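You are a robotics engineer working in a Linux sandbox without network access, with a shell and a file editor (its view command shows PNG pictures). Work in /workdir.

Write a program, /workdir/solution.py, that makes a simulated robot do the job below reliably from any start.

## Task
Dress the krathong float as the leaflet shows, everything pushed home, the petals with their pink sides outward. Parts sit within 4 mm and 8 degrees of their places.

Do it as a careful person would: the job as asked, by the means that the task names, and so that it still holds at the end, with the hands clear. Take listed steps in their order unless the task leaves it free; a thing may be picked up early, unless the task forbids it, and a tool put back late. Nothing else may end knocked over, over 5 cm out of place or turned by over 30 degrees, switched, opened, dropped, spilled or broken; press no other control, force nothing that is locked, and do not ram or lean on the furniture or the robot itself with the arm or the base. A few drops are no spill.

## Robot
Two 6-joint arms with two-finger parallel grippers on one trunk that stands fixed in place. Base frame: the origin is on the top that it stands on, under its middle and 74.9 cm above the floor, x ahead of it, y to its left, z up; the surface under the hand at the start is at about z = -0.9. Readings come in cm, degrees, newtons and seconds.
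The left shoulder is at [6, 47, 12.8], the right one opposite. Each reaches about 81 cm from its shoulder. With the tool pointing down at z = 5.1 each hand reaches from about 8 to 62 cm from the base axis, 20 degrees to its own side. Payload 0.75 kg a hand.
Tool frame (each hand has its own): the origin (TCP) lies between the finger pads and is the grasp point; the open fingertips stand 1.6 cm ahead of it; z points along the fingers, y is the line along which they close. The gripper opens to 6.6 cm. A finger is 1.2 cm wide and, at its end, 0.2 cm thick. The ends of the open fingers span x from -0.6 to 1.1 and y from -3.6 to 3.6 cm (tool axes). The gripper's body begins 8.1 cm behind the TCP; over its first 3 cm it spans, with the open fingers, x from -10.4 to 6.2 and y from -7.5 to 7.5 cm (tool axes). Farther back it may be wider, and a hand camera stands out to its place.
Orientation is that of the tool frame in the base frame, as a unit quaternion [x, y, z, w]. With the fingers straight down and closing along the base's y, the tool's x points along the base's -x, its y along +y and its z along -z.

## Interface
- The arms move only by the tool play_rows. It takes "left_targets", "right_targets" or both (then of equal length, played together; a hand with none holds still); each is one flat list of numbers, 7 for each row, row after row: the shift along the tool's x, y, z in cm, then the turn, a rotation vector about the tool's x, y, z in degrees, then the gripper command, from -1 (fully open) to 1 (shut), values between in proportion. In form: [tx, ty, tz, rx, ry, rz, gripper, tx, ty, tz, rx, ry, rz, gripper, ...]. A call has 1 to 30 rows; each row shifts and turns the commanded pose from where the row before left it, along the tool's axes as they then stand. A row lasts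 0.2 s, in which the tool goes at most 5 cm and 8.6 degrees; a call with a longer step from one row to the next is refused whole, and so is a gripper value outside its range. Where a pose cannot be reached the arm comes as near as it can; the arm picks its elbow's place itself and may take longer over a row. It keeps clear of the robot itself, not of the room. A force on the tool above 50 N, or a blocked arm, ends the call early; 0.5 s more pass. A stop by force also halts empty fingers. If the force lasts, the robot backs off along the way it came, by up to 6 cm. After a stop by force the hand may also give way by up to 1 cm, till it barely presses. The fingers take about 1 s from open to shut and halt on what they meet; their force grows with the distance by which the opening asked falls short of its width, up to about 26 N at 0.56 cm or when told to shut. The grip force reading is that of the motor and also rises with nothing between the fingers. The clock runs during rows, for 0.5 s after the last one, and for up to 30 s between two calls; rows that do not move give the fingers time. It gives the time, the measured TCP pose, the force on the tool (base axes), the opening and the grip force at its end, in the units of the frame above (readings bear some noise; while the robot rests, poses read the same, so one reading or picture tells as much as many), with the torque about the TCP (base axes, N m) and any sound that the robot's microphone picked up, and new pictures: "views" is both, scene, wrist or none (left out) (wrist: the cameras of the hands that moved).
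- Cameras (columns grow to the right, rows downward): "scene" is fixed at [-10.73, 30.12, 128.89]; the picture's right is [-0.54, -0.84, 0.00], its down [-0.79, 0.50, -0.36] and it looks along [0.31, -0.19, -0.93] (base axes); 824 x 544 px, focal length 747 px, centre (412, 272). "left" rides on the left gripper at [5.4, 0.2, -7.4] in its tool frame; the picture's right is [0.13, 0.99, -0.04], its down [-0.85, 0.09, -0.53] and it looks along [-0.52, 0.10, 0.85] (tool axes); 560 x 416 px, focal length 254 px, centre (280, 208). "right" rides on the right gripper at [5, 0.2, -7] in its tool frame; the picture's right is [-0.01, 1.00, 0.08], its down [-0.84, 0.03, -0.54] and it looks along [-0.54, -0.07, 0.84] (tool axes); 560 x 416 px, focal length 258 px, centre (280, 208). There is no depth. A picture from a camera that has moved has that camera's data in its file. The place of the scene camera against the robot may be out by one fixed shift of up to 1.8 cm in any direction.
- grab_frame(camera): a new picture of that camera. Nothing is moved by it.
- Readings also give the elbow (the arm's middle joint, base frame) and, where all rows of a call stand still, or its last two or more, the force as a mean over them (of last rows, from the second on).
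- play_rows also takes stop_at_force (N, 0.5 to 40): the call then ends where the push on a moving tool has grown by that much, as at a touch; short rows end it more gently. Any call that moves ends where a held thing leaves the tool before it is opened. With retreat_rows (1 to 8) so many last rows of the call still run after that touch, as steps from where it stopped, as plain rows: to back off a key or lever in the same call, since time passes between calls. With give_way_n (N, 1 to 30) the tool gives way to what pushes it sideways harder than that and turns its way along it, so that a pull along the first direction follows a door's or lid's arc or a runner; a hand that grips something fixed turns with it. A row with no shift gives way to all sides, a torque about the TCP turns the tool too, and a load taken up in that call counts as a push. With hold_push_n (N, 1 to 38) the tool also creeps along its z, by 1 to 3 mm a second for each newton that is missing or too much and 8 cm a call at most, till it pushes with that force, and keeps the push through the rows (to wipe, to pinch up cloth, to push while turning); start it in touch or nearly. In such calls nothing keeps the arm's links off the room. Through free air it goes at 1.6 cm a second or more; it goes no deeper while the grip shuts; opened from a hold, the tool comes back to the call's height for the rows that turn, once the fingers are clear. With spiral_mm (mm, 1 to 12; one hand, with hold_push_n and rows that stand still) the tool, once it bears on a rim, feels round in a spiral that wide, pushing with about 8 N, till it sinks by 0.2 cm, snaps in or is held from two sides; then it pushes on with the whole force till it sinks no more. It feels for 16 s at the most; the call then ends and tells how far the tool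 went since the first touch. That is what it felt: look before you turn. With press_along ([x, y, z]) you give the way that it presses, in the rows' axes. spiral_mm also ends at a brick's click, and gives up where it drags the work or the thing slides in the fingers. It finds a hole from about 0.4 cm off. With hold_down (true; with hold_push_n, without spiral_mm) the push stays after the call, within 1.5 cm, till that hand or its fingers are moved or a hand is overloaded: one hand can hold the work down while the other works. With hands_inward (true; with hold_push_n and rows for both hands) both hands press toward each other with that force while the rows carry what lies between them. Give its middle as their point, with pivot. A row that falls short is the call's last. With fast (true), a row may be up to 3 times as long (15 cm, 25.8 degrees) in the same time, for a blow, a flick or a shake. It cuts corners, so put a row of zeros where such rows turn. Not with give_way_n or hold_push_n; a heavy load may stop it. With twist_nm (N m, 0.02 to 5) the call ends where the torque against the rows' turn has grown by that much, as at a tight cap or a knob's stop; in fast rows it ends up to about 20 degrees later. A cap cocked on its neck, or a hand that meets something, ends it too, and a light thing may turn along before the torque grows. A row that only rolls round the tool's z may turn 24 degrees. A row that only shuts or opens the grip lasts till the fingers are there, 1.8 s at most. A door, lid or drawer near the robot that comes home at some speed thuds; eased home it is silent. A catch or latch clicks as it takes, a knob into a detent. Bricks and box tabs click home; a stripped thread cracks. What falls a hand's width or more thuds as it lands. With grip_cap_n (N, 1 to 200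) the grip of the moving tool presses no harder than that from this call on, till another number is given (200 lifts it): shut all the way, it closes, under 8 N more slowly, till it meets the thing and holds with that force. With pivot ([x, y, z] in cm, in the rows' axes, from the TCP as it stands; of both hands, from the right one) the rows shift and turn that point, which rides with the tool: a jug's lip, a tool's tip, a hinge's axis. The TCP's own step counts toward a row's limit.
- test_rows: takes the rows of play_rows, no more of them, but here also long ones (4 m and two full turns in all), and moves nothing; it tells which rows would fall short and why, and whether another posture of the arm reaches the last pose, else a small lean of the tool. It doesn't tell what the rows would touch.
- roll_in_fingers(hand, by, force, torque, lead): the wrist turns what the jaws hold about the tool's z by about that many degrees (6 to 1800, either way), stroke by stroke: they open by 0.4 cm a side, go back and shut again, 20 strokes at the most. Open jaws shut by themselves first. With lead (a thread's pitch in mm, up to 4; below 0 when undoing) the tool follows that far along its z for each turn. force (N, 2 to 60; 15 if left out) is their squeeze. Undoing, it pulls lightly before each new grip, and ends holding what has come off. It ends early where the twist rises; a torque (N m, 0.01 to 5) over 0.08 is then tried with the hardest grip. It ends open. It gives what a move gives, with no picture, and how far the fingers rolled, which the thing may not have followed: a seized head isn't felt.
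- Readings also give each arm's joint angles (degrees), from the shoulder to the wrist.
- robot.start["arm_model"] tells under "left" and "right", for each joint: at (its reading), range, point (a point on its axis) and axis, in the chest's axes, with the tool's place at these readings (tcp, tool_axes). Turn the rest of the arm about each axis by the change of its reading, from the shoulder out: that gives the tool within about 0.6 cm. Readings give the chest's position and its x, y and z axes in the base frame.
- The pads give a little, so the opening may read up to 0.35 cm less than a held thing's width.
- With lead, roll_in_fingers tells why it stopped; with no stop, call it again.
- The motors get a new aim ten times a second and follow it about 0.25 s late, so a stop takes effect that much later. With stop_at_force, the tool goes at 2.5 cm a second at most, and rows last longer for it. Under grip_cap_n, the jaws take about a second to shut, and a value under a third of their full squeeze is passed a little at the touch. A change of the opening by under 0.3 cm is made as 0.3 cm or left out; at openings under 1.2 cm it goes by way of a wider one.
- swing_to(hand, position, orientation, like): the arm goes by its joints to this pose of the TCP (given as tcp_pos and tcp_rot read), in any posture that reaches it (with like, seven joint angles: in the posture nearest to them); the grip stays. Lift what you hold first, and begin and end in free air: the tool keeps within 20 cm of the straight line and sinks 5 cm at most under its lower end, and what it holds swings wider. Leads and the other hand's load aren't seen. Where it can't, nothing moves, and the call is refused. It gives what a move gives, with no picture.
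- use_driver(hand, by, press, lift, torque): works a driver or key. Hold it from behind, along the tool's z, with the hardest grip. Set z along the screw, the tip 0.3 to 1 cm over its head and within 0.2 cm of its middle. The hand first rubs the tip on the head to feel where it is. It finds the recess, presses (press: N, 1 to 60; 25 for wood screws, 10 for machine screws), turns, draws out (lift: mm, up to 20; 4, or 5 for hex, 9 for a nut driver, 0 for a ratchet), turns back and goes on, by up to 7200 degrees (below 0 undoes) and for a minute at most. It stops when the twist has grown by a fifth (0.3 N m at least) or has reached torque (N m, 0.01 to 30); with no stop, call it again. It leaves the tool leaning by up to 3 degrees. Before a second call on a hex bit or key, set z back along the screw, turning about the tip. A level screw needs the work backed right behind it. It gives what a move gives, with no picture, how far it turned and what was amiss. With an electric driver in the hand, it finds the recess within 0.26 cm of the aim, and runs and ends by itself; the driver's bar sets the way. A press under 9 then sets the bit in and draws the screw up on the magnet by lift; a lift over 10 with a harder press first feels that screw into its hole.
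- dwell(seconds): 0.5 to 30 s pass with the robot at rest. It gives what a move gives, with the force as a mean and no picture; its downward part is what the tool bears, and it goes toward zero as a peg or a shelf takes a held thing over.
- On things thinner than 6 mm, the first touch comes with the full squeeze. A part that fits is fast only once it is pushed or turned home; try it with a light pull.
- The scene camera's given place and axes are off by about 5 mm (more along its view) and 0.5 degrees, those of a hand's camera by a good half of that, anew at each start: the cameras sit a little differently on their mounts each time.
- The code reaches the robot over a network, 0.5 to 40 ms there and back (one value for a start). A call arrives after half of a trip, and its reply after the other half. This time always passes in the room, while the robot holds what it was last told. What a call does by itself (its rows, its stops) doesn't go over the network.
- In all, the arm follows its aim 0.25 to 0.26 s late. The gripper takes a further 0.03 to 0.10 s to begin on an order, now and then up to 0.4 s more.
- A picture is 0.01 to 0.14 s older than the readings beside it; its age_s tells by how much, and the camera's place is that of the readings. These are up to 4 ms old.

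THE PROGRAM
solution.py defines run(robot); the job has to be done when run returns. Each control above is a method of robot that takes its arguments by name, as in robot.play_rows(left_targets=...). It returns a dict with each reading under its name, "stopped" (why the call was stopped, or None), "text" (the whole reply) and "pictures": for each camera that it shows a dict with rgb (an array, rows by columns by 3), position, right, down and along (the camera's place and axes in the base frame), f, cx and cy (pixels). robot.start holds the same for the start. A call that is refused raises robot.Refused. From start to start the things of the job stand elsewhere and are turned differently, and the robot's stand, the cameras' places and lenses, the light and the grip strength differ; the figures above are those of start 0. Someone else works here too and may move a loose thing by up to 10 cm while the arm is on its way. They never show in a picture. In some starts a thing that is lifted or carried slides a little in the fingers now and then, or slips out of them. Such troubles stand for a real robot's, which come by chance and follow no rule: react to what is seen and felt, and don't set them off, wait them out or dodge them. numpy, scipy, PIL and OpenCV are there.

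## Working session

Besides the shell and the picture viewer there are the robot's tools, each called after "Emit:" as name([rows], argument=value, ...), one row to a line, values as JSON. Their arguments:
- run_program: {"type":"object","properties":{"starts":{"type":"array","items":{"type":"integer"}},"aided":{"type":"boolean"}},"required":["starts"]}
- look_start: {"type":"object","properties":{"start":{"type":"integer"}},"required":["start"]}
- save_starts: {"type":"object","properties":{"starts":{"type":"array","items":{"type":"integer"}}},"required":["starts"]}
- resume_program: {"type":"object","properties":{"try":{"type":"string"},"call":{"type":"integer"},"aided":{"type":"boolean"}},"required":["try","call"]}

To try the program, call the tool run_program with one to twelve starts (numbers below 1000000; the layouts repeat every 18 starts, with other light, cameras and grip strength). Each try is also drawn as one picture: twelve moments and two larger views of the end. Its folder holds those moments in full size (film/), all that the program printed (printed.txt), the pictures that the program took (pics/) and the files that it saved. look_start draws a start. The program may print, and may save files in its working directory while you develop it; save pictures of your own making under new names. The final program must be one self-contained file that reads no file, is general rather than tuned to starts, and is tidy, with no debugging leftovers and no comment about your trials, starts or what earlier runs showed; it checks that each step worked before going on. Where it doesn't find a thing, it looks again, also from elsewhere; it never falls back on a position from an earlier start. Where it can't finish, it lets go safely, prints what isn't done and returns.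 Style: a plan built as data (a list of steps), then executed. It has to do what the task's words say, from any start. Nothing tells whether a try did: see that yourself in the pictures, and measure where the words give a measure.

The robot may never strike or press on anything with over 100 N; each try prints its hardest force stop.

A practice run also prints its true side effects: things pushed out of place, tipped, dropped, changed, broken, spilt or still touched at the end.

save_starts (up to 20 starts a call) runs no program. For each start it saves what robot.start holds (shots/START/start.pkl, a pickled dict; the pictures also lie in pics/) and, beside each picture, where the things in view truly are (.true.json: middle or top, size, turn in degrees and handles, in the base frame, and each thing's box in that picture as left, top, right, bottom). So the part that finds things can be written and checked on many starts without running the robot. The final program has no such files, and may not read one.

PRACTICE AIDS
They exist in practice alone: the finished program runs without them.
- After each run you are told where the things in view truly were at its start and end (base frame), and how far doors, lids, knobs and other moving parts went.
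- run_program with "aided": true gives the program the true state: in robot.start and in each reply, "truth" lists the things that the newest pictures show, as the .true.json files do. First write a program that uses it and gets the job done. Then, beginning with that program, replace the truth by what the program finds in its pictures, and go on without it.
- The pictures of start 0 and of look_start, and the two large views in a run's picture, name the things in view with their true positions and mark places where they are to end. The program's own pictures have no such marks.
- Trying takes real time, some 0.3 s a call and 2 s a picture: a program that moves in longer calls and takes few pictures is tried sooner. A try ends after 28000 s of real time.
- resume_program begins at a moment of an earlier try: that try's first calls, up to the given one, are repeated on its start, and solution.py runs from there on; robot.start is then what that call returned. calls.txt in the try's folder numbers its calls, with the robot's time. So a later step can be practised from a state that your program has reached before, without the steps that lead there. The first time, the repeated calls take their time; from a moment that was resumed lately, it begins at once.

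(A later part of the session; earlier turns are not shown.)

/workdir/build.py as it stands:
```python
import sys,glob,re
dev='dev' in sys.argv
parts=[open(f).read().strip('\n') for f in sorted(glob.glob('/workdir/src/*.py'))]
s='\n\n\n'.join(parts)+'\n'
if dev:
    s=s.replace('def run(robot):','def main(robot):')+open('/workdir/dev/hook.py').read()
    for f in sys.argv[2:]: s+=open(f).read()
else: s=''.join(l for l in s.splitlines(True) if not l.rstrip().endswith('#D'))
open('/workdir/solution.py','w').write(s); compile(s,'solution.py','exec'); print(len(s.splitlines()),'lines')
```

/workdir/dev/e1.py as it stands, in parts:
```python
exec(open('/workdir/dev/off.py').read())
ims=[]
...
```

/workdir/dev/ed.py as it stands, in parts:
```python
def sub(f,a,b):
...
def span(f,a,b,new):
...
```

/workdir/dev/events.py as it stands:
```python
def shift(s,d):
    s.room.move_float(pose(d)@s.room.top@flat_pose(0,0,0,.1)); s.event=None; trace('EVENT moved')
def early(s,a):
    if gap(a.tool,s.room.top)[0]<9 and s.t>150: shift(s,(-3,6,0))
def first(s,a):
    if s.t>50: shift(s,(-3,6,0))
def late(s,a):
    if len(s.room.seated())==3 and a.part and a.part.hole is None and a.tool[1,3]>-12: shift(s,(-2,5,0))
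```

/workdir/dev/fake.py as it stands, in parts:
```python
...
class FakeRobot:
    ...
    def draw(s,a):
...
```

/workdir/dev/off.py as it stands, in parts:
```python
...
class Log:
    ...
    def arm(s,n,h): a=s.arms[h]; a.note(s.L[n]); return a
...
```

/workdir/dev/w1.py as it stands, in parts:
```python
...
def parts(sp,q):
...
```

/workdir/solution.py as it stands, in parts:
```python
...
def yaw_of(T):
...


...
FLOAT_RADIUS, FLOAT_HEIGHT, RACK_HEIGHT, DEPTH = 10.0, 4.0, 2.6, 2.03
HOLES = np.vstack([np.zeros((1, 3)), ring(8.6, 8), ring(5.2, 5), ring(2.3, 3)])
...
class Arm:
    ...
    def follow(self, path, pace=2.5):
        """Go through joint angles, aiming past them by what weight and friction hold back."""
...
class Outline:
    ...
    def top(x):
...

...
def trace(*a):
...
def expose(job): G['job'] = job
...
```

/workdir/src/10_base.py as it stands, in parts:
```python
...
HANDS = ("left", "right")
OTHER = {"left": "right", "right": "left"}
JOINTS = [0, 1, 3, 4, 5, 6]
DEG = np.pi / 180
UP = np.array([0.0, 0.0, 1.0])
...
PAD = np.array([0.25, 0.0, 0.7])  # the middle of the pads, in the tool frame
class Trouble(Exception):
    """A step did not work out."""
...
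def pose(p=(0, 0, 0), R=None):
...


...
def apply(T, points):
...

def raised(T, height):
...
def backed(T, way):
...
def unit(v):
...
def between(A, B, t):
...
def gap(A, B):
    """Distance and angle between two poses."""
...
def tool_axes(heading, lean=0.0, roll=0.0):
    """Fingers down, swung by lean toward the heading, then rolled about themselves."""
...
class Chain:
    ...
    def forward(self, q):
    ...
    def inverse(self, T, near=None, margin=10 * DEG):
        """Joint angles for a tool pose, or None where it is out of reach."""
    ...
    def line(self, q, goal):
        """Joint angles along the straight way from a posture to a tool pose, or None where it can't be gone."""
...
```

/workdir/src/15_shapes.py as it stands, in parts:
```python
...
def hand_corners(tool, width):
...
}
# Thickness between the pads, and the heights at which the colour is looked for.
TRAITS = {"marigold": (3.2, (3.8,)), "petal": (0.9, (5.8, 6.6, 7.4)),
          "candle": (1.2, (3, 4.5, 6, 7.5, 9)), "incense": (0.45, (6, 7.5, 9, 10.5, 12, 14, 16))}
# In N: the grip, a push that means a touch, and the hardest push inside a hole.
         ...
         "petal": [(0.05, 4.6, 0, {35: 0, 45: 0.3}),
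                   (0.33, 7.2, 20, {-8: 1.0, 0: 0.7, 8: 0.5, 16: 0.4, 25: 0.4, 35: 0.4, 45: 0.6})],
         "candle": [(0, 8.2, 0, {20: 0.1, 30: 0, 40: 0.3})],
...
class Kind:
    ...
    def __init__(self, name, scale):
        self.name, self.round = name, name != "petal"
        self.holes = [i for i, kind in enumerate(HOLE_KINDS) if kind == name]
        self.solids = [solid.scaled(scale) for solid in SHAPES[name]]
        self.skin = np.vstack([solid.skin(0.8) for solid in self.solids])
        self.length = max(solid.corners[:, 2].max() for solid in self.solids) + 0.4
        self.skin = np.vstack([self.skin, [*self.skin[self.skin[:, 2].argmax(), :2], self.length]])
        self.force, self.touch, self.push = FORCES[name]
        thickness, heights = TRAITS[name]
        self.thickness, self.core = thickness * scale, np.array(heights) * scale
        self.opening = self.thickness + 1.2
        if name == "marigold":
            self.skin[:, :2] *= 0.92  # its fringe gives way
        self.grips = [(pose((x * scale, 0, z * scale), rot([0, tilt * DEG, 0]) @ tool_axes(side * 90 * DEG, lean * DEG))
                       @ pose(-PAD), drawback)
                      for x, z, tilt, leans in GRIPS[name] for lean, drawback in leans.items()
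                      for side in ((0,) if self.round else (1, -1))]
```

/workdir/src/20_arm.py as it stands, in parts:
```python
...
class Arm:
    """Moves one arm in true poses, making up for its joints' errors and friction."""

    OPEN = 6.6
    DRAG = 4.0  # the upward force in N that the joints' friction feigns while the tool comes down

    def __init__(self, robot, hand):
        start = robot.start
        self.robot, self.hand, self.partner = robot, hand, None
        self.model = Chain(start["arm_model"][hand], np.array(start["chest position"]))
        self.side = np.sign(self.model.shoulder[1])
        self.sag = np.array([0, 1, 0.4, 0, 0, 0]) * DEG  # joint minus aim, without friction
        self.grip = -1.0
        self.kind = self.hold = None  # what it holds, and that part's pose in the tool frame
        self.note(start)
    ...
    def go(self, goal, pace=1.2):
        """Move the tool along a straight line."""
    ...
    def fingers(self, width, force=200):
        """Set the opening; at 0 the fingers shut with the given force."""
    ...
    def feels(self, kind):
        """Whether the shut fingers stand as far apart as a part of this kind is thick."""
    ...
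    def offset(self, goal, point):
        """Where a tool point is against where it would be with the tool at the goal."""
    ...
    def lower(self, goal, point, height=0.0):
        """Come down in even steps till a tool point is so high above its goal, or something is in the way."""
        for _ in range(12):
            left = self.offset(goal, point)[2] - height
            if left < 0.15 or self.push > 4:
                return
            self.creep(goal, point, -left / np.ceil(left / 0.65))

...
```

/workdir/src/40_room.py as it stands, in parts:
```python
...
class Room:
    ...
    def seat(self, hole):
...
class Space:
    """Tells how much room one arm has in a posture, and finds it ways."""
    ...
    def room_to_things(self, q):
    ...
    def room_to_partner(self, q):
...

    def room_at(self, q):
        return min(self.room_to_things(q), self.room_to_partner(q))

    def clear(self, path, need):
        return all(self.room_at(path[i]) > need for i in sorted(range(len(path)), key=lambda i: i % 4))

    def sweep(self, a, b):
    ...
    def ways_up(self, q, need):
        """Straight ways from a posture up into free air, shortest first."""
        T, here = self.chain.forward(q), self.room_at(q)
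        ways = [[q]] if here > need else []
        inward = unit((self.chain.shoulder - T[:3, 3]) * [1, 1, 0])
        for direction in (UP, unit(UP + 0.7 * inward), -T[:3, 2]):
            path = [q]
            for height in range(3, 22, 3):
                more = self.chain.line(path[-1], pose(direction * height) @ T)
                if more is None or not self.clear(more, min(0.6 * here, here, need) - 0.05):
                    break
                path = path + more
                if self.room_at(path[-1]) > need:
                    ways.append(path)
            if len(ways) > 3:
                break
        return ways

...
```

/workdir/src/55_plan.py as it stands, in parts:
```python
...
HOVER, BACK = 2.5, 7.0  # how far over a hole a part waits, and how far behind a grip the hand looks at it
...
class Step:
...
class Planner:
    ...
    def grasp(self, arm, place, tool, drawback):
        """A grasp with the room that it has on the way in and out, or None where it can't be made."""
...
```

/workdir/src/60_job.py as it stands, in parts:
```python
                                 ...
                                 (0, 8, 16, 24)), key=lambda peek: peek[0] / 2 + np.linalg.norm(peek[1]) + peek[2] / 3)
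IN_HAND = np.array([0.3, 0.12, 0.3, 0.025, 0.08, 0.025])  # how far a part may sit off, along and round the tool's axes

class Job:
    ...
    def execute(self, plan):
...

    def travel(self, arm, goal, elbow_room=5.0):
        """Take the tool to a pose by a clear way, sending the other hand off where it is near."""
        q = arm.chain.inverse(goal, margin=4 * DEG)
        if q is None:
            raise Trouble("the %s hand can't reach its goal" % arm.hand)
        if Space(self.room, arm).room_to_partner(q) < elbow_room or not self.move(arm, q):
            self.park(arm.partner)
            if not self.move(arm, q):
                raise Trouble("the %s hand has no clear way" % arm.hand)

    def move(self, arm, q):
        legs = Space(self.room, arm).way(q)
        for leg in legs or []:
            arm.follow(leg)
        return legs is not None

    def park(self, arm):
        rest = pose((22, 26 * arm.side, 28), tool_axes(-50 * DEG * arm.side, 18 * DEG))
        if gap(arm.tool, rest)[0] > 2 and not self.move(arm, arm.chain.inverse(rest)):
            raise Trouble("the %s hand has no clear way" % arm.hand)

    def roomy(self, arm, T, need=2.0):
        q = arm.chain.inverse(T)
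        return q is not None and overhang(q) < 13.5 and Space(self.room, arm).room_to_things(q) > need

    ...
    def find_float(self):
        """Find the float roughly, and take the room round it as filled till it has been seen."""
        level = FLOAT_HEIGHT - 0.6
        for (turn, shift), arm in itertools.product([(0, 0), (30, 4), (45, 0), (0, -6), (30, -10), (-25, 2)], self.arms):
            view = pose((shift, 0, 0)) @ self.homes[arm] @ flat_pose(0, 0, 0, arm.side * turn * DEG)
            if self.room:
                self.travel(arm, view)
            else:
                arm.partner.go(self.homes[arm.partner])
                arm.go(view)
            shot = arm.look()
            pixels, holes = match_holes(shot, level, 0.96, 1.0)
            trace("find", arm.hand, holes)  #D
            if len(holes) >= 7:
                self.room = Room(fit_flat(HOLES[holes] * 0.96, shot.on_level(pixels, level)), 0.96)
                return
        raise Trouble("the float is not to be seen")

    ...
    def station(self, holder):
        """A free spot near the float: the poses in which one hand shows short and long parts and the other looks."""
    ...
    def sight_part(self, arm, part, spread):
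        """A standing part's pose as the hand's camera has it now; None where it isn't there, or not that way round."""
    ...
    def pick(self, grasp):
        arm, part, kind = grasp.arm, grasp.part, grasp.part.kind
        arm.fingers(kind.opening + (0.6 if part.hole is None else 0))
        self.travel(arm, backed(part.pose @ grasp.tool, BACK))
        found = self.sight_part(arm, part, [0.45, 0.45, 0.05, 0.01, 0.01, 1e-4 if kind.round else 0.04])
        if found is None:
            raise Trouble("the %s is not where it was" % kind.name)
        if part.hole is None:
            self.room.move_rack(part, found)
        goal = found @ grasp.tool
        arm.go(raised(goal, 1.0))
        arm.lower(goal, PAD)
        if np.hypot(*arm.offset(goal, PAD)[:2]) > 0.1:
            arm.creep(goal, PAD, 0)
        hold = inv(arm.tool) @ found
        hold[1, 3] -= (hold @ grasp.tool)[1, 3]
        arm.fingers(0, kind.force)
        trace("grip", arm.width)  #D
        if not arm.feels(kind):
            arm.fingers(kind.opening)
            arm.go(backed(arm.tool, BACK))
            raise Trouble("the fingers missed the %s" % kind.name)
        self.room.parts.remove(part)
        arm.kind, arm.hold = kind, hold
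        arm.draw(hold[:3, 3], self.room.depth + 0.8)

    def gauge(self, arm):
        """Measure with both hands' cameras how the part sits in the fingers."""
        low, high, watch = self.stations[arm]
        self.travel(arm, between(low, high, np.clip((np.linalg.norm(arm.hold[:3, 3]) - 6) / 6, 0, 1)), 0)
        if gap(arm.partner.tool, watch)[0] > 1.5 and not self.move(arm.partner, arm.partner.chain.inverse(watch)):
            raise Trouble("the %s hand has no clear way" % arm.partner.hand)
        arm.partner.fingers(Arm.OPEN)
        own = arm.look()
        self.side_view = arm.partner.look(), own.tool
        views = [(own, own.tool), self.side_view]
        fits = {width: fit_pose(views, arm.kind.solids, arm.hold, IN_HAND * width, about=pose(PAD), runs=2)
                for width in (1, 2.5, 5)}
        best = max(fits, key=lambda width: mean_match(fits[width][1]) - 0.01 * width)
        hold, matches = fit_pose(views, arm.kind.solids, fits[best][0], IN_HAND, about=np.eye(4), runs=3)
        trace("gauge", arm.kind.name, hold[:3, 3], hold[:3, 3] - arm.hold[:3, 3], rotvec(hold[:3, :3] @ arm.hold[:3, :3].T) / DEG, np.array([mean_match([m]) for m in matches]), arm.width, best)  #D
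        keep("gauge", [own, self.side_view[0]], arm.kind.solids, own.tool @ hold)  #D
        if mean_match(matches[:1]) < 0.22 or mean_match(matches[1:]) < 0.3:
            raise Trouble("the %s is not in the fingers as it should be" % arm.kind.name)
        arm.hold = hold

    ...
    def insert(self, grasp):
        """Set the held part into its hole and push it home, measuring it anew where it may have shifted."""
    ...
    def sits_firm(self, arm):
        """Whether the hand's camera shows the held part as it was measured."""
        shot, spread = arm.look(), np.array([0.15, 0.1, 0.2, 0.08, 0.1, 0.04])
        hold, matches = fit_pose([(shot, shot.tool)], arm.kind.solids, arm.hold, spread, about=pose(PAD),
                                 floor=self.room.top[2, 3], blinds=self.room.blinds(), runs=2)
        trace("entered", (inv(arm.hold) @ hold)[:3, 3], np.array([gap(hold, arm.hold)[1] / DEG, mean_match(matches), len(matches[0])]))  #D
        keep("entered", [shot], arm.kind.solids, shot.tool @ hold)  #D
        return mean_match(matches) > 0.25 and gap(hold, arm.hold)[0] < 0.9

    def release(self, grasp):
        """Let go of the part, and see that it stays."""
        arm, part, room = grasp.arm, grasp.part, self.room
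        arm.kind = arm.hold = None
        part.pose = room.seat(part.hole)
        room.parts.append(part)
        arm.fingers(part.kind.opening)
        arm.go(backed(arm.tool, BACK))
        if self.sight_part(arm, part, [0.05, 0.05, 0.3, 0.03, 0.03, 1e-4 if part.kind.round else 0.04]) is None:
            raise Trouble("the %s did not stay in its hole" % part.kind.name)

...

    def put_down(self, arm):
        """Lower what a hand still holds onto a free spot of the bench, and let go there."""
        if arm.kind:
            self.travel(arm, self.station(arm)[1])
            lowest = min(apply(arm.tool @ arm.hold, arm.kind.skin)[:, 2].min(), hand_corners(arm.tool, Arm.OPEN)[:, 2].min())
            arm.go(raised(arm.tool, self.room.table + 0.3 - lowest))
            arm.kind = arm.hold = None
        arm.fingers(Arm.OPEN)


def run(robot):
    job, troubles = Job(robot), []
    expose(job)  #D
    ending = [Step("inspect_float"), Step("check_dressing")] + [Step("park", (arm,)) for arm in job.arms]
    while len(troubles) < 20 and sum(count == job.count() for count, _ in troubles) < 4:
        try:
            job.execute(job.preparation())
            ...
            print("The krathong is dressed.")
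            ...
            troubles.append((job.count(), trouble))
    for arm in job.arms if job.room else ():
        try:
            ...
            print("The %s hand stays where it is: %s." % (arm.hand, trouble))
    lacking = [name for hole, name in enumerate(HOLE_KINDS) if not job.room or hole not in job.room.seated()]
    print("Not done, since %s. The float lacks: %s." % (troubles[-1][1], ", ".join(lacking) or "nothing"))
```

View /workdir/v/a.jpg

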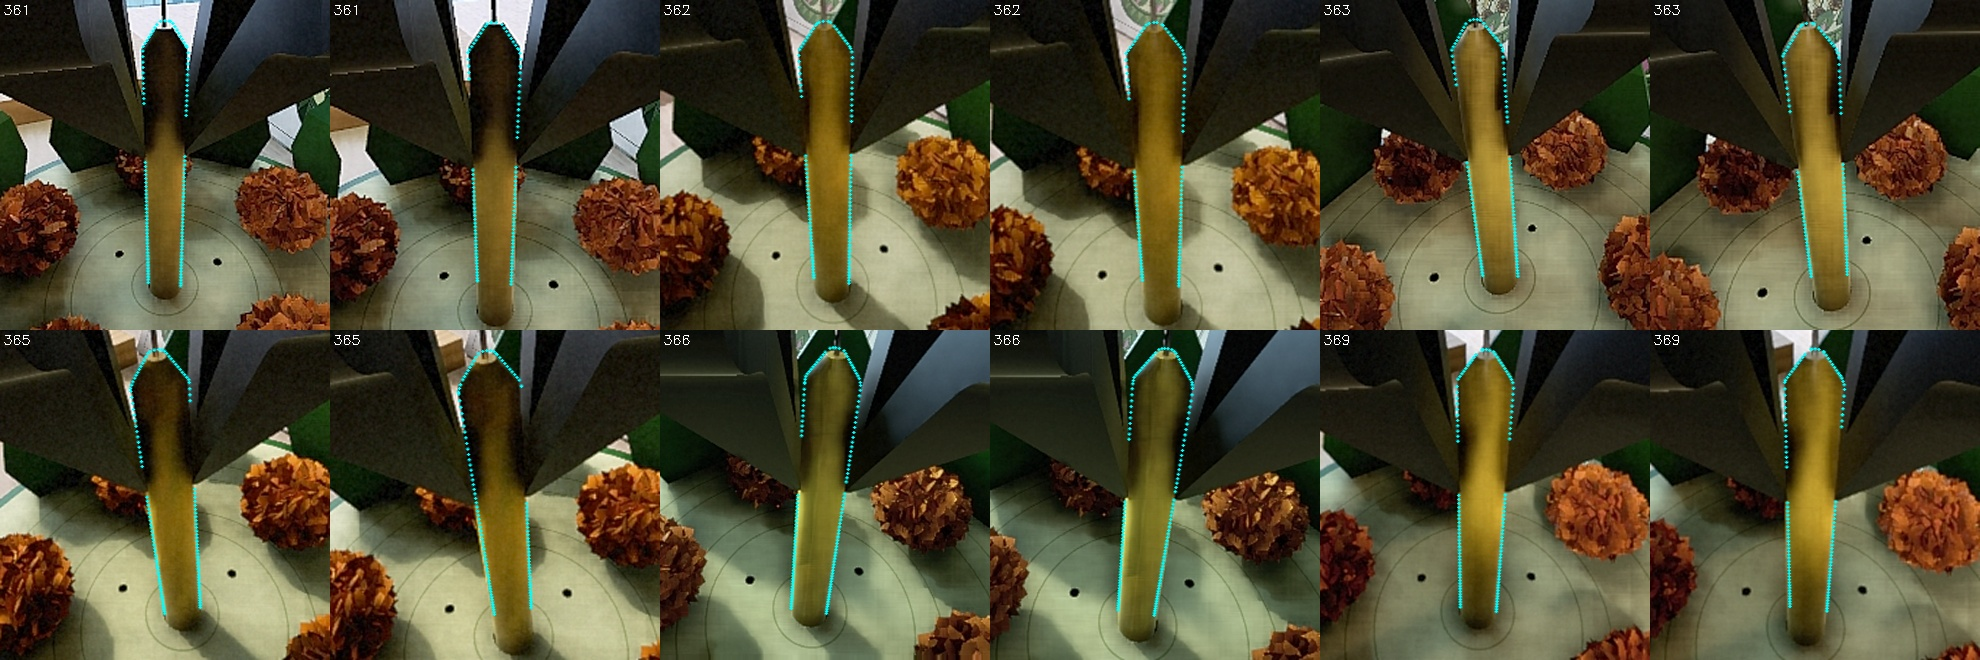

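```bash
cd /workdir && cat dev/ed.py && python - <<'EOF'
import sys; sys.path.insert(0,'/workdir/dev')
from ed import *
S='/workdir/src/15_shapes.py'
sub(S,'''# Thickness between the pads, and the heights at which the colour is looked for.
TRAITS = {"marigold": (3.2, (3.8,)), "petal": (0.9, (5.8, 6.6, 7.4)),
          "candle": (1.2, (3, 4.5, 6, 7.5, 9)), "incense": (0.45, (6, 7.5, 9, 10.5, 12, 14, 16))}''',
'''# Thickness between the pads, how far off one picture may put the tip, and the heights that show the colour.
TRAITS = {"marigold": (3.2, 0.9, (3.8,)), "petal": (0.9, 0.9, (5.8, 6.6, 7.4)),
          "candle": (1.2, 1.9, (3, 4.5, 6, 7.5, 9)), "incense": (0.45, 0.9, (6, 7.5, 9, 10.5, 12, 14, 16))}''')
sub(S,'thickness, heights = TRAITS[name]','thickness, self.leeway, heights = TRAITS[name]')
sub(S,'(0.33, 7.2, 20, {','(0.24, 7.2, 14, {')
R='/workdir/src/40_room.py'
sub(R,'''    def room_at(self, q):
        return min(self.room_to_things(q), self.room_to_partner(q))

    def clear(self, path, need):
        return all(self.room_at(path[i]) > need for i in sorted(range(len(path)), key=lambda i: i % 4))
''','''    def rooms(self, q):
        return np.array([self.room_to_things(q), self.room_to_partner(q)])

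    def clear(self, path, need):
        return all(np.all(self.rooms(path[i]) > need) for i in sorted(range(len(path)), key=lambda i: i % 4))
''')
span(R,'        """Straight ways from a posture up into free air','            if len(ways) > 3:','''        """Straight ways from a posture into free air, shortest first."""
        T, here = self.chain.forward(q), self.rooms(q)
        ways = [[q]] if here.min() > need else []
        inward = unit((self.chain.shoulder - T[:3, 3]) * [1, 1, 0])
        for direction in (UP, UP + 0.7 * inward, -T[:3, 2], UP + (0, 3 * self.arm.side, 0)):
            path = [q]
            for way in range(3, 22, 3):
                more = self.chain.line(path[-1], pose(unit(direction) * way) @ T)
                if more is None or not self.clear(more, np.minimum(0.6 * here, here).clip(max=need) - 0.05):
                    break
                path = path + more
                if self.clear(path[-1:], need):
                    ways.append(path)
''')
EOF
sed -n '/def ways_up/,/def way(/p' src/40_room.py; grep -n "room_at" src/*.py dev/*.py | cut -c1-120
```

```text
def sub(f,a,b):
    f='/workdir/src/'+f if '/' not in f else f
    s=open(f).read(); assert s.count(a)==1,(f,a,s.count(a)); open(f,'w').write(s.replace(a,b))
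def span(f,a,b,new):
    f='/workdir/src/'+f if '/' not in f else f
    s=open(f).read(); i=s.index(a); j=s.index(b,i) if b else len(s); open(f,'w').write(s[:i]+new+s[j:])
    def ways_up(self, q, need):
        """Straight ways from a posture into free air, shortest first."""
        T, here = self.chain.forward(q), self.rooms(q)
        ways = [[q]] if here.min() > need else []
        inward = unit((self.chain.shoulder - T[:3, 3]) * [1, 1, 0])
        for direction in (UP, UP + 0.7 * inward, -T[:3, 2], UP + (0, 3 * self.arm.side, 0)):
            path = [q]
            for way in range(3, 22, 3):
                more = self.chain.line(path[-1], pose(unit(direction) * way) @ T)
                if more is None or not self.clear(more, np.minimum(0.6 * here, here).clip(max=need) - 0.05):
                    break
                path = path + more
                if self.clear(path[-1:], need):
                    ways.append(path)
            if len(ways) > 3:
                break
        return ways

    def way(self, goal):
src/60_job.py:337:        need = min(0.7, 0.8 * space.room_at(arm.q))
dev/f3.py:5:S=Space(room,a); print('here',S.room_at(a.q),a.q/DEG,[len(S.ways_up(a.q,n)) for n in(2,1)])
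dev/f3.py:8:    if g.arm is a: print(key[1],round(g.cost(frozenset(room.parts)-{p}),2),q/DEG,round(S.room_at(q),2),[len(
```

```bash
cd /workdir && python - <<'EOF'
import sys; sys.path.insert(0,'/workdir/dev')
from ed import *
J='60_job.py'
sub(J,'space.room_at(arm.q))','space.rooms(arm.q).min())')
sub(J,'''IN_HAND = ''','''RESTS = [(22, 26, 28, -50), (28, 42, 28, -10)]  # where the left hand waits, with its heading in degrees
IN_HAND = ''')
span(J,'        if Space(self.room, arm).room_to_partner(q) < elbow_room or','    def move(','''        for rests, need in [((), elbow_room), (RESTS, 5.0), (RESTS[1:], 0.0)]:
            if rests:
                self.park(arm.partner, rests)
            if Space(self.room, arm).room_to_partner(q) > need and self.move(arm, q):
                return
        raise Trouble("the %s hand has no clear way" % arm.hand)

''')
sub(J,'sending the other hand off where it is near','sending the other hand as far off as it takes')
span(J,'    def park(self, arm):','    def roomy(','''    def retire(self, arm, rests):
        poses = [pose((x, y * arm.side, z), tool_axes(heading * DEG * arm.side, 18 * DEG)) for x, y, z, heading in rests]
        return any(gap(arm.tool, T)[0] < 2 for T in poses) or any(self.move(arm, arm.chain.inverse(T)) for T in poses)

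    def park(self, arm, rests=RESTS):
        """Take a hand to its own side; where the other one hems it in, that one goes first."""
        if not self.retire(arm, rests) and not (self.retire(arm.partner, RESTS) and self.retire(arm, rests)):
            raise Trouble("the %s hand has no clear way" % arm.hand)

''')
span(J,'''        if not arm.feels(kind):
            arm.fingers(kind.opening)''','    def gauge(','''        self.room.parts.remove(part)
        arm.kind, arm.hold = kind, hold
        if arm.feels(kind):
            arm.draw(hold[:3, 3], self.room.depth + 0.8)
        if not arm.feels(kind) or arm.push < -Arm.BURDEN:
            arm.lower(goal, PAD)
            self.let_go(arm, part)
            raise Trouble("the %s did not come out freely" % kind.name)

    def let_go(self, arm, part):
        arm.kind = arm.hold = None
        self.room.parts.append(part)
        arm.fingers(part.kind.opening)
        arm.go(backed(arm.tool, BACK))

''')
span(J,'        self.travel(arm, between(low, high, np.clip(','        arm.partner.fingers(Arm.OPEN)','''        shown = between(low, high, np.clip((np.linalg.norm(arm.hold[:3, 3]) - 6) / 6, 0, 1))
        self.travel(arm, shown, 5.0 if gap(arm.partner.tool, watch)[0] > 1.5 else 0.0)
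        if gap(arm.partner.tool, watch)[0] > 1.5 and not self.move(arm.partner, arm.partner.chain.inverse(watch)):
            self.stations = {}
            self.park(arm)
            raise Trouble("the %s hand has no clear way" % arm.partner.hand)
''')
sub(J,'gap(hold, arm.hold)[0] < 0.9','gap(hold, arm.hold)[0] < arm.kind.leeway')
span(J,'''        arm, part, room = grasp.arm, grasp.part, self.room
        arm.kind = arm.hold = None''','        if self.sight_part(arm, part, [0.05','''        arm, part = grasp.arm, grasp.part
        part.pose = self.room.seat(part.hole)
        self.let_go(arm, part)
''')
span(J,'    def put_down(self, arm):','\n\ndef run(','''    def carry_aside(self, arm):
        if arm.kind:
            self.travel(arm, self.station(arm)[1])

    def put_down(self, arm):
        """Lower what a hand still holds till it touches, and let go there."""
        if arm.kind:
            points = np.vstack([apply(arm.tool @ arm.hold, arm.kind.skin), hand_corners(arm.tool, Arm.OPEN)])
            arm.lower(raised(arm.tool, self.room.table + 0.3 - points[:, 2].min()), PAD)
            arm.kind = arm.hold = None
        arm.fingers(Arm.OPEN)
''')
span(J,'    for arm in job.arms if job.room else ():','    lacking = ','''    retreat = [Step(action, (arm,)) for action in ("carry_aside", "put_down", "park") for arm in job.arms]
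    for step in [Step("wake")] + retreat if job.room else []:
        try:
            job.execute([step])
        except (Trouble, robot.Refused) as trouble:
            print("Could not %s: %s." % (step.action.replace("_", " "), trouble))
''')
A='20_arm.py'
sub(A,'''while the tool comes down
''','''while the tool comes down
    BURDEN = 14.5  # a pull in N that neither friction nor a part's weight explains
''')
sub(A,'''        for _ in range(12):
            left = self.offset''','''        for _ in range(8 + int(2 * self.offset(goal, point)[2])):
            left = self.offset''')
EOF
python build.py dev; python dev/w1.py 017_start371:351,470 017_start366:346 017_start375:629 2>&1 | cut -c1-220; cat dev/fake.py | head -120
```

```text
1831 lines
== 017_start371 351 left [19.88 -3.79  6.83] [ 78.73  22.63  95.   -22.61  40.28  46.08] right [ 33.63 -13.77  11.26] [ 57.07   6.02 108.5  -18.01  46.07  62.9 ] 4.32
here [ 3.07  6.29 14.44 20.01 -0.73] ups [6, 7]
station left 2.13 [20.3  -4.24  8.1 ]
rest [ 22. -26.  28.] [ 53.47 -29.41 109.54   1.48  79.81   7.95] [ 5.   15.51  7.41 35.16 12.45] ups [7, 7] way [4, 13, 0] 0.1
watch [ 16.14 -18.41  16.03] [ 69.43 -34.67 145.96   5.81  20.67   0.26] [ 5.    8.17  3.69 26.63  4.9 ] ups [3, 8] way [6, 14, 0] 0.1
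== 017_start371 470 left [22.02 26.07 28.07] [ 51.15 -29.66 109.34   1.87  84.     1.81] right [24.09 18.99  9.6 ] [ 76.78  47.46  49.24  -8.7   43.5  -10.71] 0.8
here [ 0.02  5.98 10.78 14.81  0.03] ups [6, 7]
station left 2.13 [20.37 -4.3   8.1 ]
rest [ 22. -26.  28.] [ 53.47 -29.41 109.54   1.48  79.81   7.95] [ 5.   15.51  7.41 35.16 33.64] ups [7, 7] way [4, 32, 0] 0.1
watch [ 16.19 -18.47  16.03] [ 69.31 -34.75 146.01   5.82  20.71   0.25] [ 5.    8.14  3.66 26.62 34.2 ] ups [2, 8] way [4, 38, 0] 0.1
== 017_start366 346 left [24.1  -3.56  8.74] [ 76.62  22.98  92.27 -27.31  38.7   45.58] right [41.91 -5.19 12.03] [50.49 25.53 77.59 -3.6  53.3  -1.89] 4.38
here [ 3.61  6.49 15.9  18.63  0.96] ups [6, 7]
station left 2.28 [23.93 -3.07  8.68]
rest [ 22. -26.  28.] [ 53.52 -28.67 108.75  -1.47  81.26  -1.57] [ 5.   15.51  7.6  39.74 13.47] ups [7, 7] way [6, 21, 0] 0.1
watch [ 19.32 -16.1   15.12] [ 66.07 -24.14 138.78   2.9   22.7   -9.45] [ 5.    9.19  8.7  30.98  3.08] ups [8, 8] way [12, 20, 0] 0.1
== 017_start375 629 left [21.84 25.9  27.76] [ 53.06 -29.07 109.69  -0.    79.79   4.31] right [19.18 18.26  8.21] [ 75.77  46.78  52.19  13.2   45.88 -20.78] 0.74
here [-0.44  4.71 12.04 15.05  0.31] ups [6, 6]
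station left 2.13 [24.13 -3.38  8.24]
rest [ 22. -26.  28.] [ 54.05 -28.74 109.16  -1.9   79.11   7.28] [ 5.   15.51  7.35 39.04 33.42] ups [7, 7] way [4, 31, 0] 0.1
watch [ 17.78 -17.2   16.66] [ 69.83 -30.31 142.19  -5.26  19.78   9.24] [ 5.    9.35  5.37 31.17 32.45] ups [8, 8] way [4, 35, 0] 0.1
"""crude offline stand-in: python dev/fake.py LAYOUT [events]"""
import sys,os,json,glob,pickle,time
os.environ['OMP_NUM_THREADS']=os.environ['OPENBLAS_NUM_THREADS']='1'
exec(compile(open('/workdir/solution.py').read(),'/workdir/solution.py','exec'))
cv2.setNumThreads(1)
COL=dict(green=(30,75,22),orange=(170,70,15),yellow=(200,180,40),pink=(170,80,130),purple=(60,30,80),red=(120,30,35),tan=(170,140,60))
TPL=[('marigold',26.1-19.3j),('marigold',26.8-26.7j),('marigold',27.4-34.2j),('marigold',33.4-22.2j),('marigold',34.1-30.1j),('candle',41.2-25.5j),('incense',48-17j),('incense',48.5-24.7j),('incense',49.5-32.7j)]
def rack_under(parts, room):
    middle, size, angle = cv2.minAreaRect(np.float32([part.pose[:2, 3] for part in parts]))
    corners = cv2.boxPoints((middle, (size[0] + 9, size[1] + 9), angle))
    return Solid([(x, y, z) for x, y in corners for z in (room.table, room.rack_top)])
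class FakeRobot:
    class Refused(Exception): pass
    def __init__(s,n,event=None):
        s.start=st=pickle.load(open(f'/workdir/shots/{n%18}/start.pkl','rb')); s.rng=rng=np.random.default_rng(n); s.t=0; s.event=event; s.hits=set()
        A={}
        for f in glob.glob(f'/workdir/shots/{n%18}/pics/*.true.json'):
            for x in json.load(open(f))['things']: A[(x['name'],tuple(x['centre']))]=x
        A=list(A.values()); fl=[t for t in A if 'float' in t['name']][0]
        s.room=room=Room(flat_pose(*fl['centre'][:2],fl['foot_top_z'][1],(fl['yaw']+90)*DEG),fl['size'][0]/20); z=room.rack_top-room.depth
        P=[t for t in A if 'petal' in t['name']]; pp=[complex(*t['centre'][:2]) for t in P]; yaw=(P[0]['yaw']+90)*DEG; yaw+=np.pi*(np.cos(yaw)>0)
        if len(pp)<8:
            u=np.array(pp)/np.exp(1j*yaw); g=np.array([x+1j*y for x in np.linspace(u.real.min(),u.real.max(),4) for y in (u.imag.min(),u.imag.max())]); pp=list(g*np.exp(1j*yaw))
        L=[Part(room.kinds['petal'],flat_pose(p.real,p.imag,z,yaw)@pose((-.45,0,0))) for p in pp]
        seen=[(k,complex(*t['centre'][:2])) for t in A for k in('marigold','candle','incense') if k in t['name']]; T=np.array([p for _,p in TPL])
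        cands=[(T-T[i])*np.exp(1j*a*DEG)+seen[0][1] for i in range(9) for a in range(-40,41)]
        T=min(cands,key=lambda c:sum(min(abs(p-x) for (kk,_),x in zip(TPL,c) if kk==k) for k,p in seen))
        R=[Part(room.kinds[k],flat_pose(p.real,p.imag,z,0)) for (k,_),p in zip(TPL,T)]
        room.parts=L+R; room.fixtures.update(left=rack_under(L,room),right=rack_under(R,room))
        s.leaf=pose(room.top[:3,3]*[1,1,0]+[rng.uniform(11,15),0,room.table],rot(UP*rng.uniform(-4,10)*DEG)@rot([0,30*DEG,0])); s.leafc=apply(s.leaf,[(0,20,30),(0,-20,30),(0,-20,0),(0,20,0)])
        room.fixtures['ahead']=Solid(np.vstack([s.leafc,s.leafc+[1,0,0]]))
        s.tex=np.full((600,800,3),220,np.uint8)
        for _ in range(300): cv2.putText(s.tex,chr(rng.integers(65,90)),(int(rng.integers(0,780)),int(rng.integers(20,600))),0,1.2,(40,40,40),3)
        s.arms={h:Arm(s,h) for h in HANDS}
        for a in s.arms.values(): a.assume(rng.normal(0,.7,49)*ERROR_SPREAD); a.cmd=a.model.forward(a.q); a.qc=a.q.copy(); a.part=None
    def draw(s,a):
        C=a.tool@a.lens; Ci=inv(C); K=2; im=np.full((416*K,560*K,3),(190,170,140),np.uint8)
        def poly(P,col):
            l=apply(Ci,P)
            if l[:,2].max()<1: return
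            if l[:,2].min()<1:
                A,B=l[l[:,2]>=1],l[l[:,2]<1]; l=np.vstack([A]+[p+(B-p)*((1-p[2])/(B[:,2:]-p[2])) for p in A])
            px=(l[:,:2]/l[:,2:]*a.f+[280,208])*K-.5; c=px.mean(0); px-=.5*unit(px-c+1e-9); cv2.fillConvexPoly(im,cv2.convexHull((px*16).round().astype(np.int32)),col,cv2.LINE_8,4)
        M=np.array([[a.f*K,0,280*K],[0,a.f*K,208*K],[0,0,1]])@(Ci@s.leaf)[:3]@np.array([[0,0,0],[-.05,0,20],[0,-.05,30],[0,0,1]])
        cv2.warpPerspective(s.tex,M,(560*K,416*K),im,borderMode=cv2.BORDER_TRANSPARENT)
        r=s.room
        for h in HANDS: poly(r.fixtures[h].corners,(170,120,70))
        poly(apply(r.top,r.float.corners),COL['green']); poly(apply(r.top,ring(9.8*r.scale,48)),(170,200,150))
        for i,k in enumerate(HOLE_KINDS): poly(apply(r.mouth(i),[(x,y,0) for x in(-.19,.19) for y in(-.56,.56)] if k=='petal' else ring(np.sqrt(HOLE_AREAS[i]/np.pi)*r.scale,16)),(15,25,12))
        items=[(so,p.pose,COL[so.tint]) for p in r.parts for so in p.kind.solids]+[(so,T,(15,15,15)) for b in s.arms.values() for so,T in finger_solids(b.tool,b.width)]
        for so,T,c in sorted(items,key=lambda i:-np.linalg.norm(apply(i[1],i[0].middle)-C[:3,3])): poly(apply(T,so.corners),c)
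        im=np.clip(cv2.resize(im,(560,416),interpolation=cv2.INTER_AREA)+s.rng.normal(0,2,(416,560,3)),0,255).astype(np.uint8)
        C=a.model.forward(a.q)@a.mount
        return dict(rgb=im,position=C[:3,3],right=C[:3,0],down=C[:3,1],along=C[:3,2],f=a.focal,cx=280.,cy=208.)
    def reply(s,pics=(),text=''):
        r=dict(stopped=None,text=text,time=s.t,pictures={h:s.draw(s.arms[h]) for h in pics})
        for h,a in s.arms.items():
            T=a.model.forward(a.q); r.update({h+'_tcp_pos':T[:3,3],h+'_tcp_rot':Rotation.from_matrix(T[:3,:3]).as_quat(),h+'_grip_width':a.width,h+'_contact_force':[0,0,getattr(a,'fz',0)],h+'_joint angles':np.insert(a.q,2,0)/DEG})
        return r
    def hole(s,p,T):
        return next((i for i in p.kind.holes if np.linalg.norm((s.room.mouth(i)-T)[:2,3])<.14),None)
    def step(s,a):
        s.t+=.2; r=s.room; c=a.qc+np.array([0,1.2*a.load(a.qc),.45,0,0,0])*DEG; b=a.band(a.qc); before=a.tool; a.q=np.clip(a.q,c-b,c+b); p=a.part; a.fz=3.5
        if p:
            T=a.tool@a.hold; z=r.top[2,3]
            if np.linalg.norm((T-r.top)[:2,3])<10 and T[2,3]<z:
                if p.hole is None and p.pose[2,3]>z-.01: p.hole=s.hole(p,T)
                lift=z-(0 if p.hole is None else r.depth)-T[2,3]
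                if lift>0: a.q=a.chain.inverse(raised(a.tool,lift),a.q,-.1); a.fz+=9*lift
            else: p.hole=None
            p.pose=a.tool@a.hold
        if gap(before,a.tool)[0]<.01: return
        for o in r.parts:
            if o is not p and gap(o.pose,a.tool)[0]<30:
                d=room_to_points(a.tool,a.width,o.skin).min()
                if p: d=min(d,distances([(so,p.pose) for so in p.kind.solids],o.skin).min())
                if d<0 and (id(o),int(s.t/5)) not in s.hits: s.hits.add((id(o),int(s.t/5))); trace('HIT',a.hand,o.kind.name,o.hole,d)
        if room_to_walls(a.tool,a.width,r.walls())<-.3: trace('HIT wall',a.hand,a.tool[:3,3])
    def play_rows(s,views='none',grip_cap_n=None,**k):
        (key,rows),=k.items(); h=key.split('_')[0]; a=s.arms[h]; text=''
        for row in np.reshape(rows,(-1,7)):
            if np.linalg.norm(row[:3])>5 or np.linalg.norm(row[3:6])>8.6: raise s.Refused(str(row))
            a.cmd=a.cmd@pose(row[:3],rot(row[3:6]*DEG)); q=a.model.inverse(a.cmd,a.qc,-.02)
            if q is None: text='out of reach'; break
            a.qc=q; s.step(a)
        w=(1-row[6])*3.3; s.t+=.5
        if w<a.width and not a.part:
            for p in s.room.parts:
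                if distances([(so,p.pose) for so in p.kind.solids],apply(a.tool,PAD)[None])[0]<.4 and w<p.kind.thickness: a.part=p; a.hold=inv(a.tool)@p.pose; a.hold=pose(s.rng.normal(0,.05,3),rot([0,s.rng.normal(0,.02),0]))@a.hold
        if a.part and w>a.part.kind.thickness:
            if a.part.hole is not None: a.part.pose=s.room.seat(a.part.hole)
            else: trace('LET GO',a.part.pose[:3,3])
            a.part=None
        a.width=a.part.kind.thickness*.9 if a.part else w
        if s.event: s.event(s,a)
        return s.reply([h] if views=='wrist' else [],text)
    def swing_to(s,hand,position,orientation,like):
        a=s.arms[hand]; a.qc=np.array(like)[JOINTS]*DEG; a.cmd=a.model.forward(a.qc); s.step(a); return s.reply()
if __name__=='__main__':
    ev=None
    if len(sys.argv)>2: exec(open('/workdir/dev/events.py').read()); ev=globals()[sys.argv[2]]
    for n in map(int,sys.argv[1].split(',')):
        d=f'/workdir/runs/F_start{n}_'; os.makedirs(d,exist_ok=True); os.chdir(d); r=FakeRobot(n,ev); run(r); T=open('trace.txt').read()
        print(n,'seated',len(r.room.seated()),'hits',T.count('HIT'),'miss',T.count('MISS'),'noview',T.count('no view'),'trouble',T.count('TROUBLE'),T.strip().split('\n')[-1],flush=True)
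```

```bash
cd /workdir && python - <<'EOF'
import sys; sys.path.insert(0,'/workdir/dev')
from ed import *
J='60_job.py'
sub(J,'''        if arm.feels(kind):
            arm.draw(hold[:3, 3], self.room.depth + 0.8)
        if not arm.feels(kind) or arm.push < -Arm.BURDEN:
            arm.lower(goal, PAD)
            self.let_go(arm, part)
            raise Trouble("the %s did not come out freely" % kind.name)
''','''        if arm.feels(kind):
            arm.draw(hold[:3, 3], self.room.depth + 0.8)
            if arm.push > -Arm.BURDEN:
                return
            arm.lower(goal, PAD)
        self.let_go(arm, part)
        raise Trouble("the %s did not come out freely" % kind.name)
''')
EOF
python build.py dev; (python dev/fake.py 0,1,2,3,4,5,6,7,8 > /tmp/f0.txt 2>&1 &) ; python dev/fake.py 9,10,11,12,13,14,15,16,17 > /tmp/f1.txt 2>&1; cat /tmp/f0.txt /tmp/f1.txt
```

```text
1832 lines
Still running in the background as job /tmp/bash_jobs.1000/3f100a934884 (pid 8888).
```

```bash
cd /workdir && sleep 20; cat /tmp/f0.txt /tmp/f1.txt; grep -hE "TROUBLE|HIT|CRASH" runs/F_start*/trace.txt | head; for d in runs/F_start*; do grep -h "stage petal" $d/trace.txt | cut -d' ' -f5 | tr '\n' ' '; done
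```

```text
The krathong is dressed.
0 seated 17 hits 0 miss 0 noview 0 trouble 0 986 1362 END 73.68 73.42
The krathong is dressed.
1 seated 17 hits 0 miss 0 noview 0 trouble 0 963 1349 END 75.47 148.67
The krathong is dressed.
2 seated 17 hits 0 miss 0 noview 0 trouble 0 1012 1413 END 83.78 232.2
The krathong is dressed.
3 seated 17 hits 1 miss 0 noview 0 trouble 0 942 1332 END 79.37 311.41
The krathong is dressed.
4 seated 17 hits 2 miss 0 noview 0 trouble 0 969 1355 END 79.99 391.3
The krathong is dressed.
5 seated 17 hits 0 miss 0 noview 0 trouble 0 973 1374 END 85.05 476.34
^^
  File "/workdir/solution.py", line 145, in forward
    return self.frames(q)[0]
           ~~~~~~~~~~~^^^
  File "/workdir/solution.py", line 140, in frames
    R = R @ rot(self.axes[i] * (q[i] - self.at[i]))
                                ~^^^
TypeError: 'NoneType' object is not subscriptable

6 seated 0 hits 0 miss 0 noview 0 trouble 0 133 293 END 34.08 510.4
The krathong is dressed.
7 seated 17 hits 0 miss 0 noview 0 trouble 0 992 1376 END 83.85 594.01
The krathong is dressed.
8 seated 17 hits 1 miss 0 noview 0 trouble 0 983 1382 END 80.32 674.05
The krathong is dressed.
9 seated 17 hits 1 miss 0 noview 0 trouble 0 949 1341 END 71.96 71.98
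The krathong is dressed.
10 seated 17 hits 0 miss 0 noview 0 trouble 0 908 1310 END 74.4 145.96
The krathong is dressed.
11 seated 17 hits 1 miss 0 noview 0 trouble 0 1033 1466 END 85.77 231.28
The krathong is dressed.
12 seated 17 hits 0 miss 0 noview 0 trouble 0 1001 1395 END 84.88 315.61
The krathong is dressed.
13 seated 17 hits 2 miss 0 noview 0 trouble 0 959 1348 END 79.6 394.47
The krathong is dressed.
14 seated 17 hits 0 miss 0 noview 0 trouble 1 1000 1433 END 105.58 499.21
The krathong is dressed.
15 seated 17 hits 0 miss 0 noview 0 trouble 0 1051 1486 END 87.05 585.57
The krathong is dressed.
16 seated 17 hits 1 miss 0 noview 0 trouble 0 1045 1449 END 82.4 667.26
The krathong is dressed.
17 seated 17 hits 0 miss 0 noview 0 trouble 0 912 1295 END 71.4 738.74
615 915 HIT left marigold 12 -0.09
541 823 HIT left marigold 12 -0.08
638 947 HIT left marigold 9 -0.04
455 710 TROUBLE the petal is not where it was
511 771 HIT right marigold 9 -0.03
708 1034 HIT left marigold 9 -0.02
537 814 HIT left marigold 12 -0.2
588 879 HIT left marigold 9 -0.03
133 293 CRASH Traceback (most recent call last):
616 907 HIT left marigold 9 -0.07
25.35 27.88 26.8 29.56 27.6 27.21 19.41 31.22 33.08 23.4 25.65 29.38 28.08 26.53 26.17 30.74 24.95 31.36 29.9 
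```

```bash
cd /workdir && tail -42 runs/F_start6_/trace.txt | cut -c1-150; grep -B6 "HIT left marigold 12 -0.2" runs/F_start*/trace.txt | cut -c1-170; grep -B3 TROUBLE runs/F_start14_/trace.txt | cut -c1-170
```

```text
118 275 STEP pick
121 280 part marigold None [-0.06  0.01 -0.02] [ 0.05  0.05 -0.  ] [0.62]
123 283 creep -0.5 [-0.01 -0.    0.5 ] [0.  0.  3.5] 4.93
124 283 creep -0.5 [-0.01 -0.    0.  ] [0.  0.  3.5] 4.93
125 285 grip 2.82
126 285 creep 0.65 [-0.23 -0.41 -0.07] [0.  0.  3.5] 2.82
127 286 creep 0.65 [-0.05 -0.17  0.45] [0.  0.  3.5] 2.82
128 287 creep 0.65 [-0.02 -0.04  1.1 ] [0.  0.  3.5] 2.82
129 287 creep 0.65 [-0.02 -0.01  1.75] [0.  0.  3.5] 2.82
130 288 creep 0.65 [-0.01 -0.    2.4 ] [0.  0.  3.5] 2.82
131 289 creep 0.65 [-0.01 -0.    3.05] [0.  0.  3.5] 2.82
131 289 STEP gauge
133 293 CRASH Traceback (most recent call last):
  File "/workdir/solution.py", line 1829, in run
    try: main(robot)
         ~~~~^^^^^^^
  File "/workdir/solution.py", line 1784, in main
    job.execute(Planner(job.room, job.arms, job.failures).plan() + ending)
    ~~~~~~~~~~~^^^^^^^^^^^^^^^^^^^^^^^^^^^^^^^^^^^^^^^^^^^^^^^^^^^^^^^^^^^
  File "/workdir/solution.py", line 1384, in execute
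    getattr(self, step.action)(*step.args)
    ~~~~~~~~~~~~~~~~~~~~~~~~~~^^^^^^^^^^^^
  File "/workdir/solution.py", line 1638, in gauge
    if gap(arm.partner.tool, watch)[0] > 1.5 and not self.move(arm.partner, arm.partner.chain.inverse(watch)):
                                                     ~~~~~~~~~^^^^^^^^^^^^^^^^^^^^^^^^^^^^^^^^^^^^^^^^^^^^^^^
  File "/workdir/solution.py", line 1424, in move
    legs = Space(self.room, arm).way(q)
  File "/workdir/solution.py", line 995, in way
    pairs = sorted(itertools.product(self.ways_up(self.arm.q, need), self.ways_up(goal, need)),
                                                                     ~~~~~~~~~~~~^^^^^^^^^^^^
  File "/workdir/solution.py", line 972, in ways_up
    T, here = self.chain.forward(q), self.rooms(q)
              ~~~~~~~~~~~~~~~~~~^^^
  File "/workdir/solution.py", line 145, in forward
    return self.frames(q)[0]
           ~~~~~~~~~~~^^^
  File "/workdir/solution.py", line 140, in frames
    R = R @ rot(self.axes[i] * (q[i] - self.at[i]))
                                ~^^^
TypeError: 'NoneType' object is not subscriptable

133 293 END 34.08 510.4
runs/F_start4_/trace.txt-533 811 creep -0.35 [-0.    0.   -1.96] [0.   0.   7.92] 0.77
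runs/F_start4_/trace.txt-534 812 creep -0.35 [-0.    0.   -1.96] [ 0.    0.   11.07] 0.77
runs/F_start4_/trace.txt-534 812 SUNK petal 6 0 1.96
runs/F_start4_/trace.txt-535 812 creep 0.57 [ 0.02  0.   -0.  ] [0.   0.   5.93] 0.77
runs/F_start4_/trace.txt-536 813 creep 0.23 [0.01 0.   0.  ] [0.   0.   3.87] 0.77
runs/F_start4_/trace.txt-536 813 STEP release
runs/F_start4_/trace.txt:537 814 HIT left marigold 12 -0.2
450 699 part petal 6 [0.1  0.02 0.07] [ 0.47 -0.64 -0.95] [0.64 0.36]
450 699 STEP pick
455 710 part petal None [-0.08 -0.17  0.01] [-0.29 -0.27 -2.24] [0.23 0.78]
455 710 TROUBLE the petal is not where it was
```

```bash
cd /workdir && python - <<'EOF'
import sys; sys.path.insert(0,'/workdir/dev')
from ed import *
J='60_job.py'
span(J,'    def travel(self, arm, goal','    def park(','''    def move(self, arm, goal, elbow_room=0.0):
        """Whether the tool got to a pose by a clear way; it stays where that is too near the other arm."""
        q, space = arm.chain.inverse(goal, margin=4 * DEG), Space(self.room, arm)
        if q is None:
            raise Trouble("the %s hand can't reach its goal" % arm.hand)
        legs = space.way(q) if space.room_to_partner(q) > elbow_room else None
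        for leg in legs or []:
            arm.follow(leg)
        return legs is not None

    def travel(self, arm, goal, elbow_room=5.0):
        """Take the tool to a pose, sending the other hand as far off as it takes."""
        for rests, need in [((), elbow_room), (RESTS, 5.0), (RESTS[1:], 0.0)]:
            if rests:
                self.park(arm.partner, rests)
            if self.move(arm, goal, need):
                return
        raise Trouble("the %s hand has no clear way" % arm.hand)

    def retire(self, arm, rests):
        poses = [pose((x, y * arm.side, z), tool_axes(turn * DEG * arm.side, 18 * DEG)) for x, y, z, turn in rests]
        return any(gap(arm.tool, T)[0] < 2 for T in poses) or any(self.move(arm, T) for T in poses)

''')
sub(J,'not self.move(arm.partner, arm.partner.chain.inverse(watch)):','not self.move(arm.partner, watch):')
sub(J,'''        except (Trouble, robot.Refused) as trouble:
            trace("TROUBLE", trouble)  #D''','''        except setbacks as trouble:
            trace("TROUBLE", trouble if isinstance(trouble, Trouble) else traceback.format_exc())  #D''')
sub(J,'except (Trouble, robot.Refused) as trouble:','except setbacks as trouble:')
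sub(J,'''    expose(job)  #D
''','''    setbacks = (Trouble, robot.Refused, ValueError, RuntimeError)  # the last two come from fits that break down
    expose(job)  #D
''')
sub('10_base.py','OTHER = {"left": "right", "right": "left"}\n','OTHER = {"left": "right", "right": "left"}  #D\n')
EOF
python build.py; awk 'length>120{print FILENAME":"FNR": "$0}' solution.py; python -m pyflakes solution.py 2>&1 | head; python build.py dev; cat dev/events.py; (python dev/fake.py 6 > /tmp/f0.txt 2>&1 &) ; python dev/fake.py 11 late; cat /tmp/f0.txt
```

```text
1767 lines
solution.py:1149:     holes = top[:3, 3] @ [1, 1j, 0] + np.exp(1j * (yaw_of(top) + turns[:, None])) * (HOLES[empty] @ [1, 1j, 0]) * room.scale
solution.py:1449:         for (turn, shift), arm in itertools.product([(0, 0), (30, 4), (45, 0), (0, -6), (30, -10), (-25, 2)], self.arms):
python3.13: No module named pyflakes
1834 lines
def shift(s,d):
    s.room.move_float(pose(d)@s.room.top@flat_pose(0,0,0,.1)); s.event=None; trace('EVENT moved')
def early(s,a):
    if gap(a.tool,s.room.top)[0]<9 and s.t>150: shift(s,(-3,6,0))
def first(s,a):
    if s.t>50: shift(s,(-3,6,0))
def late(s,a):
    if len(s.room.seated())==3 and a.part and a.part.hole is None and a.tool[1,3]>-12: shift(s,(-2,5,0))
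The krathong is dressed.
11 seated 17 hits 0 miss 0 noview 0 trouble 1 997 1416 END 88.92 88.8
The krathong is dressed.
6 seated 17 hits 0 miss 0 noview 0 trouble 0 977 1370 END 75.97 75.84
```

```bash
cd /workdir && python - <<'EOF'
import sys; sys.path.insert(0,'/workdir/dev')
from ed import *
sub('50_find.py','''    holes = top[:3, 3] @ [1, 1j, 0] + np.exp(1j * (yaw_of(top) + turns[:, None])) * (HOLES[empty] @ [1, 1j, 0]) * room.scale
''','''    pattern = HOLES[empty] @ [1, 1j, 0] * room.scale
    holes = top[:3, 3] @ [1, 1j, 0] + np.exp(1j * (yaw_of(top) + turns[:, None])) * pattern
''')
sub('60_job.py','''        level = FLOAT_HEIGHT - 0.6
        for (turn, shift), arm in itertools.product([(0, 0), (30, 4), (45, 0), (0, -6), (30, -10), (-25, 2)], self.arms):
''','''        level, glances = FLOAT_HEIGHT - 0.6, [(0, 0), (30, 4), (45, 0), (0, -6), (30, -10), (-25, 2)]
        for (turn, shift), arm in itertools.product(glances, self.arms):
''')
EOF
python build.py dev; cp solution.py old/sol018.py; python -c "import ast;ast.parse(open('/workdir/solution.py').read())"
```

```text
1835 lines
```

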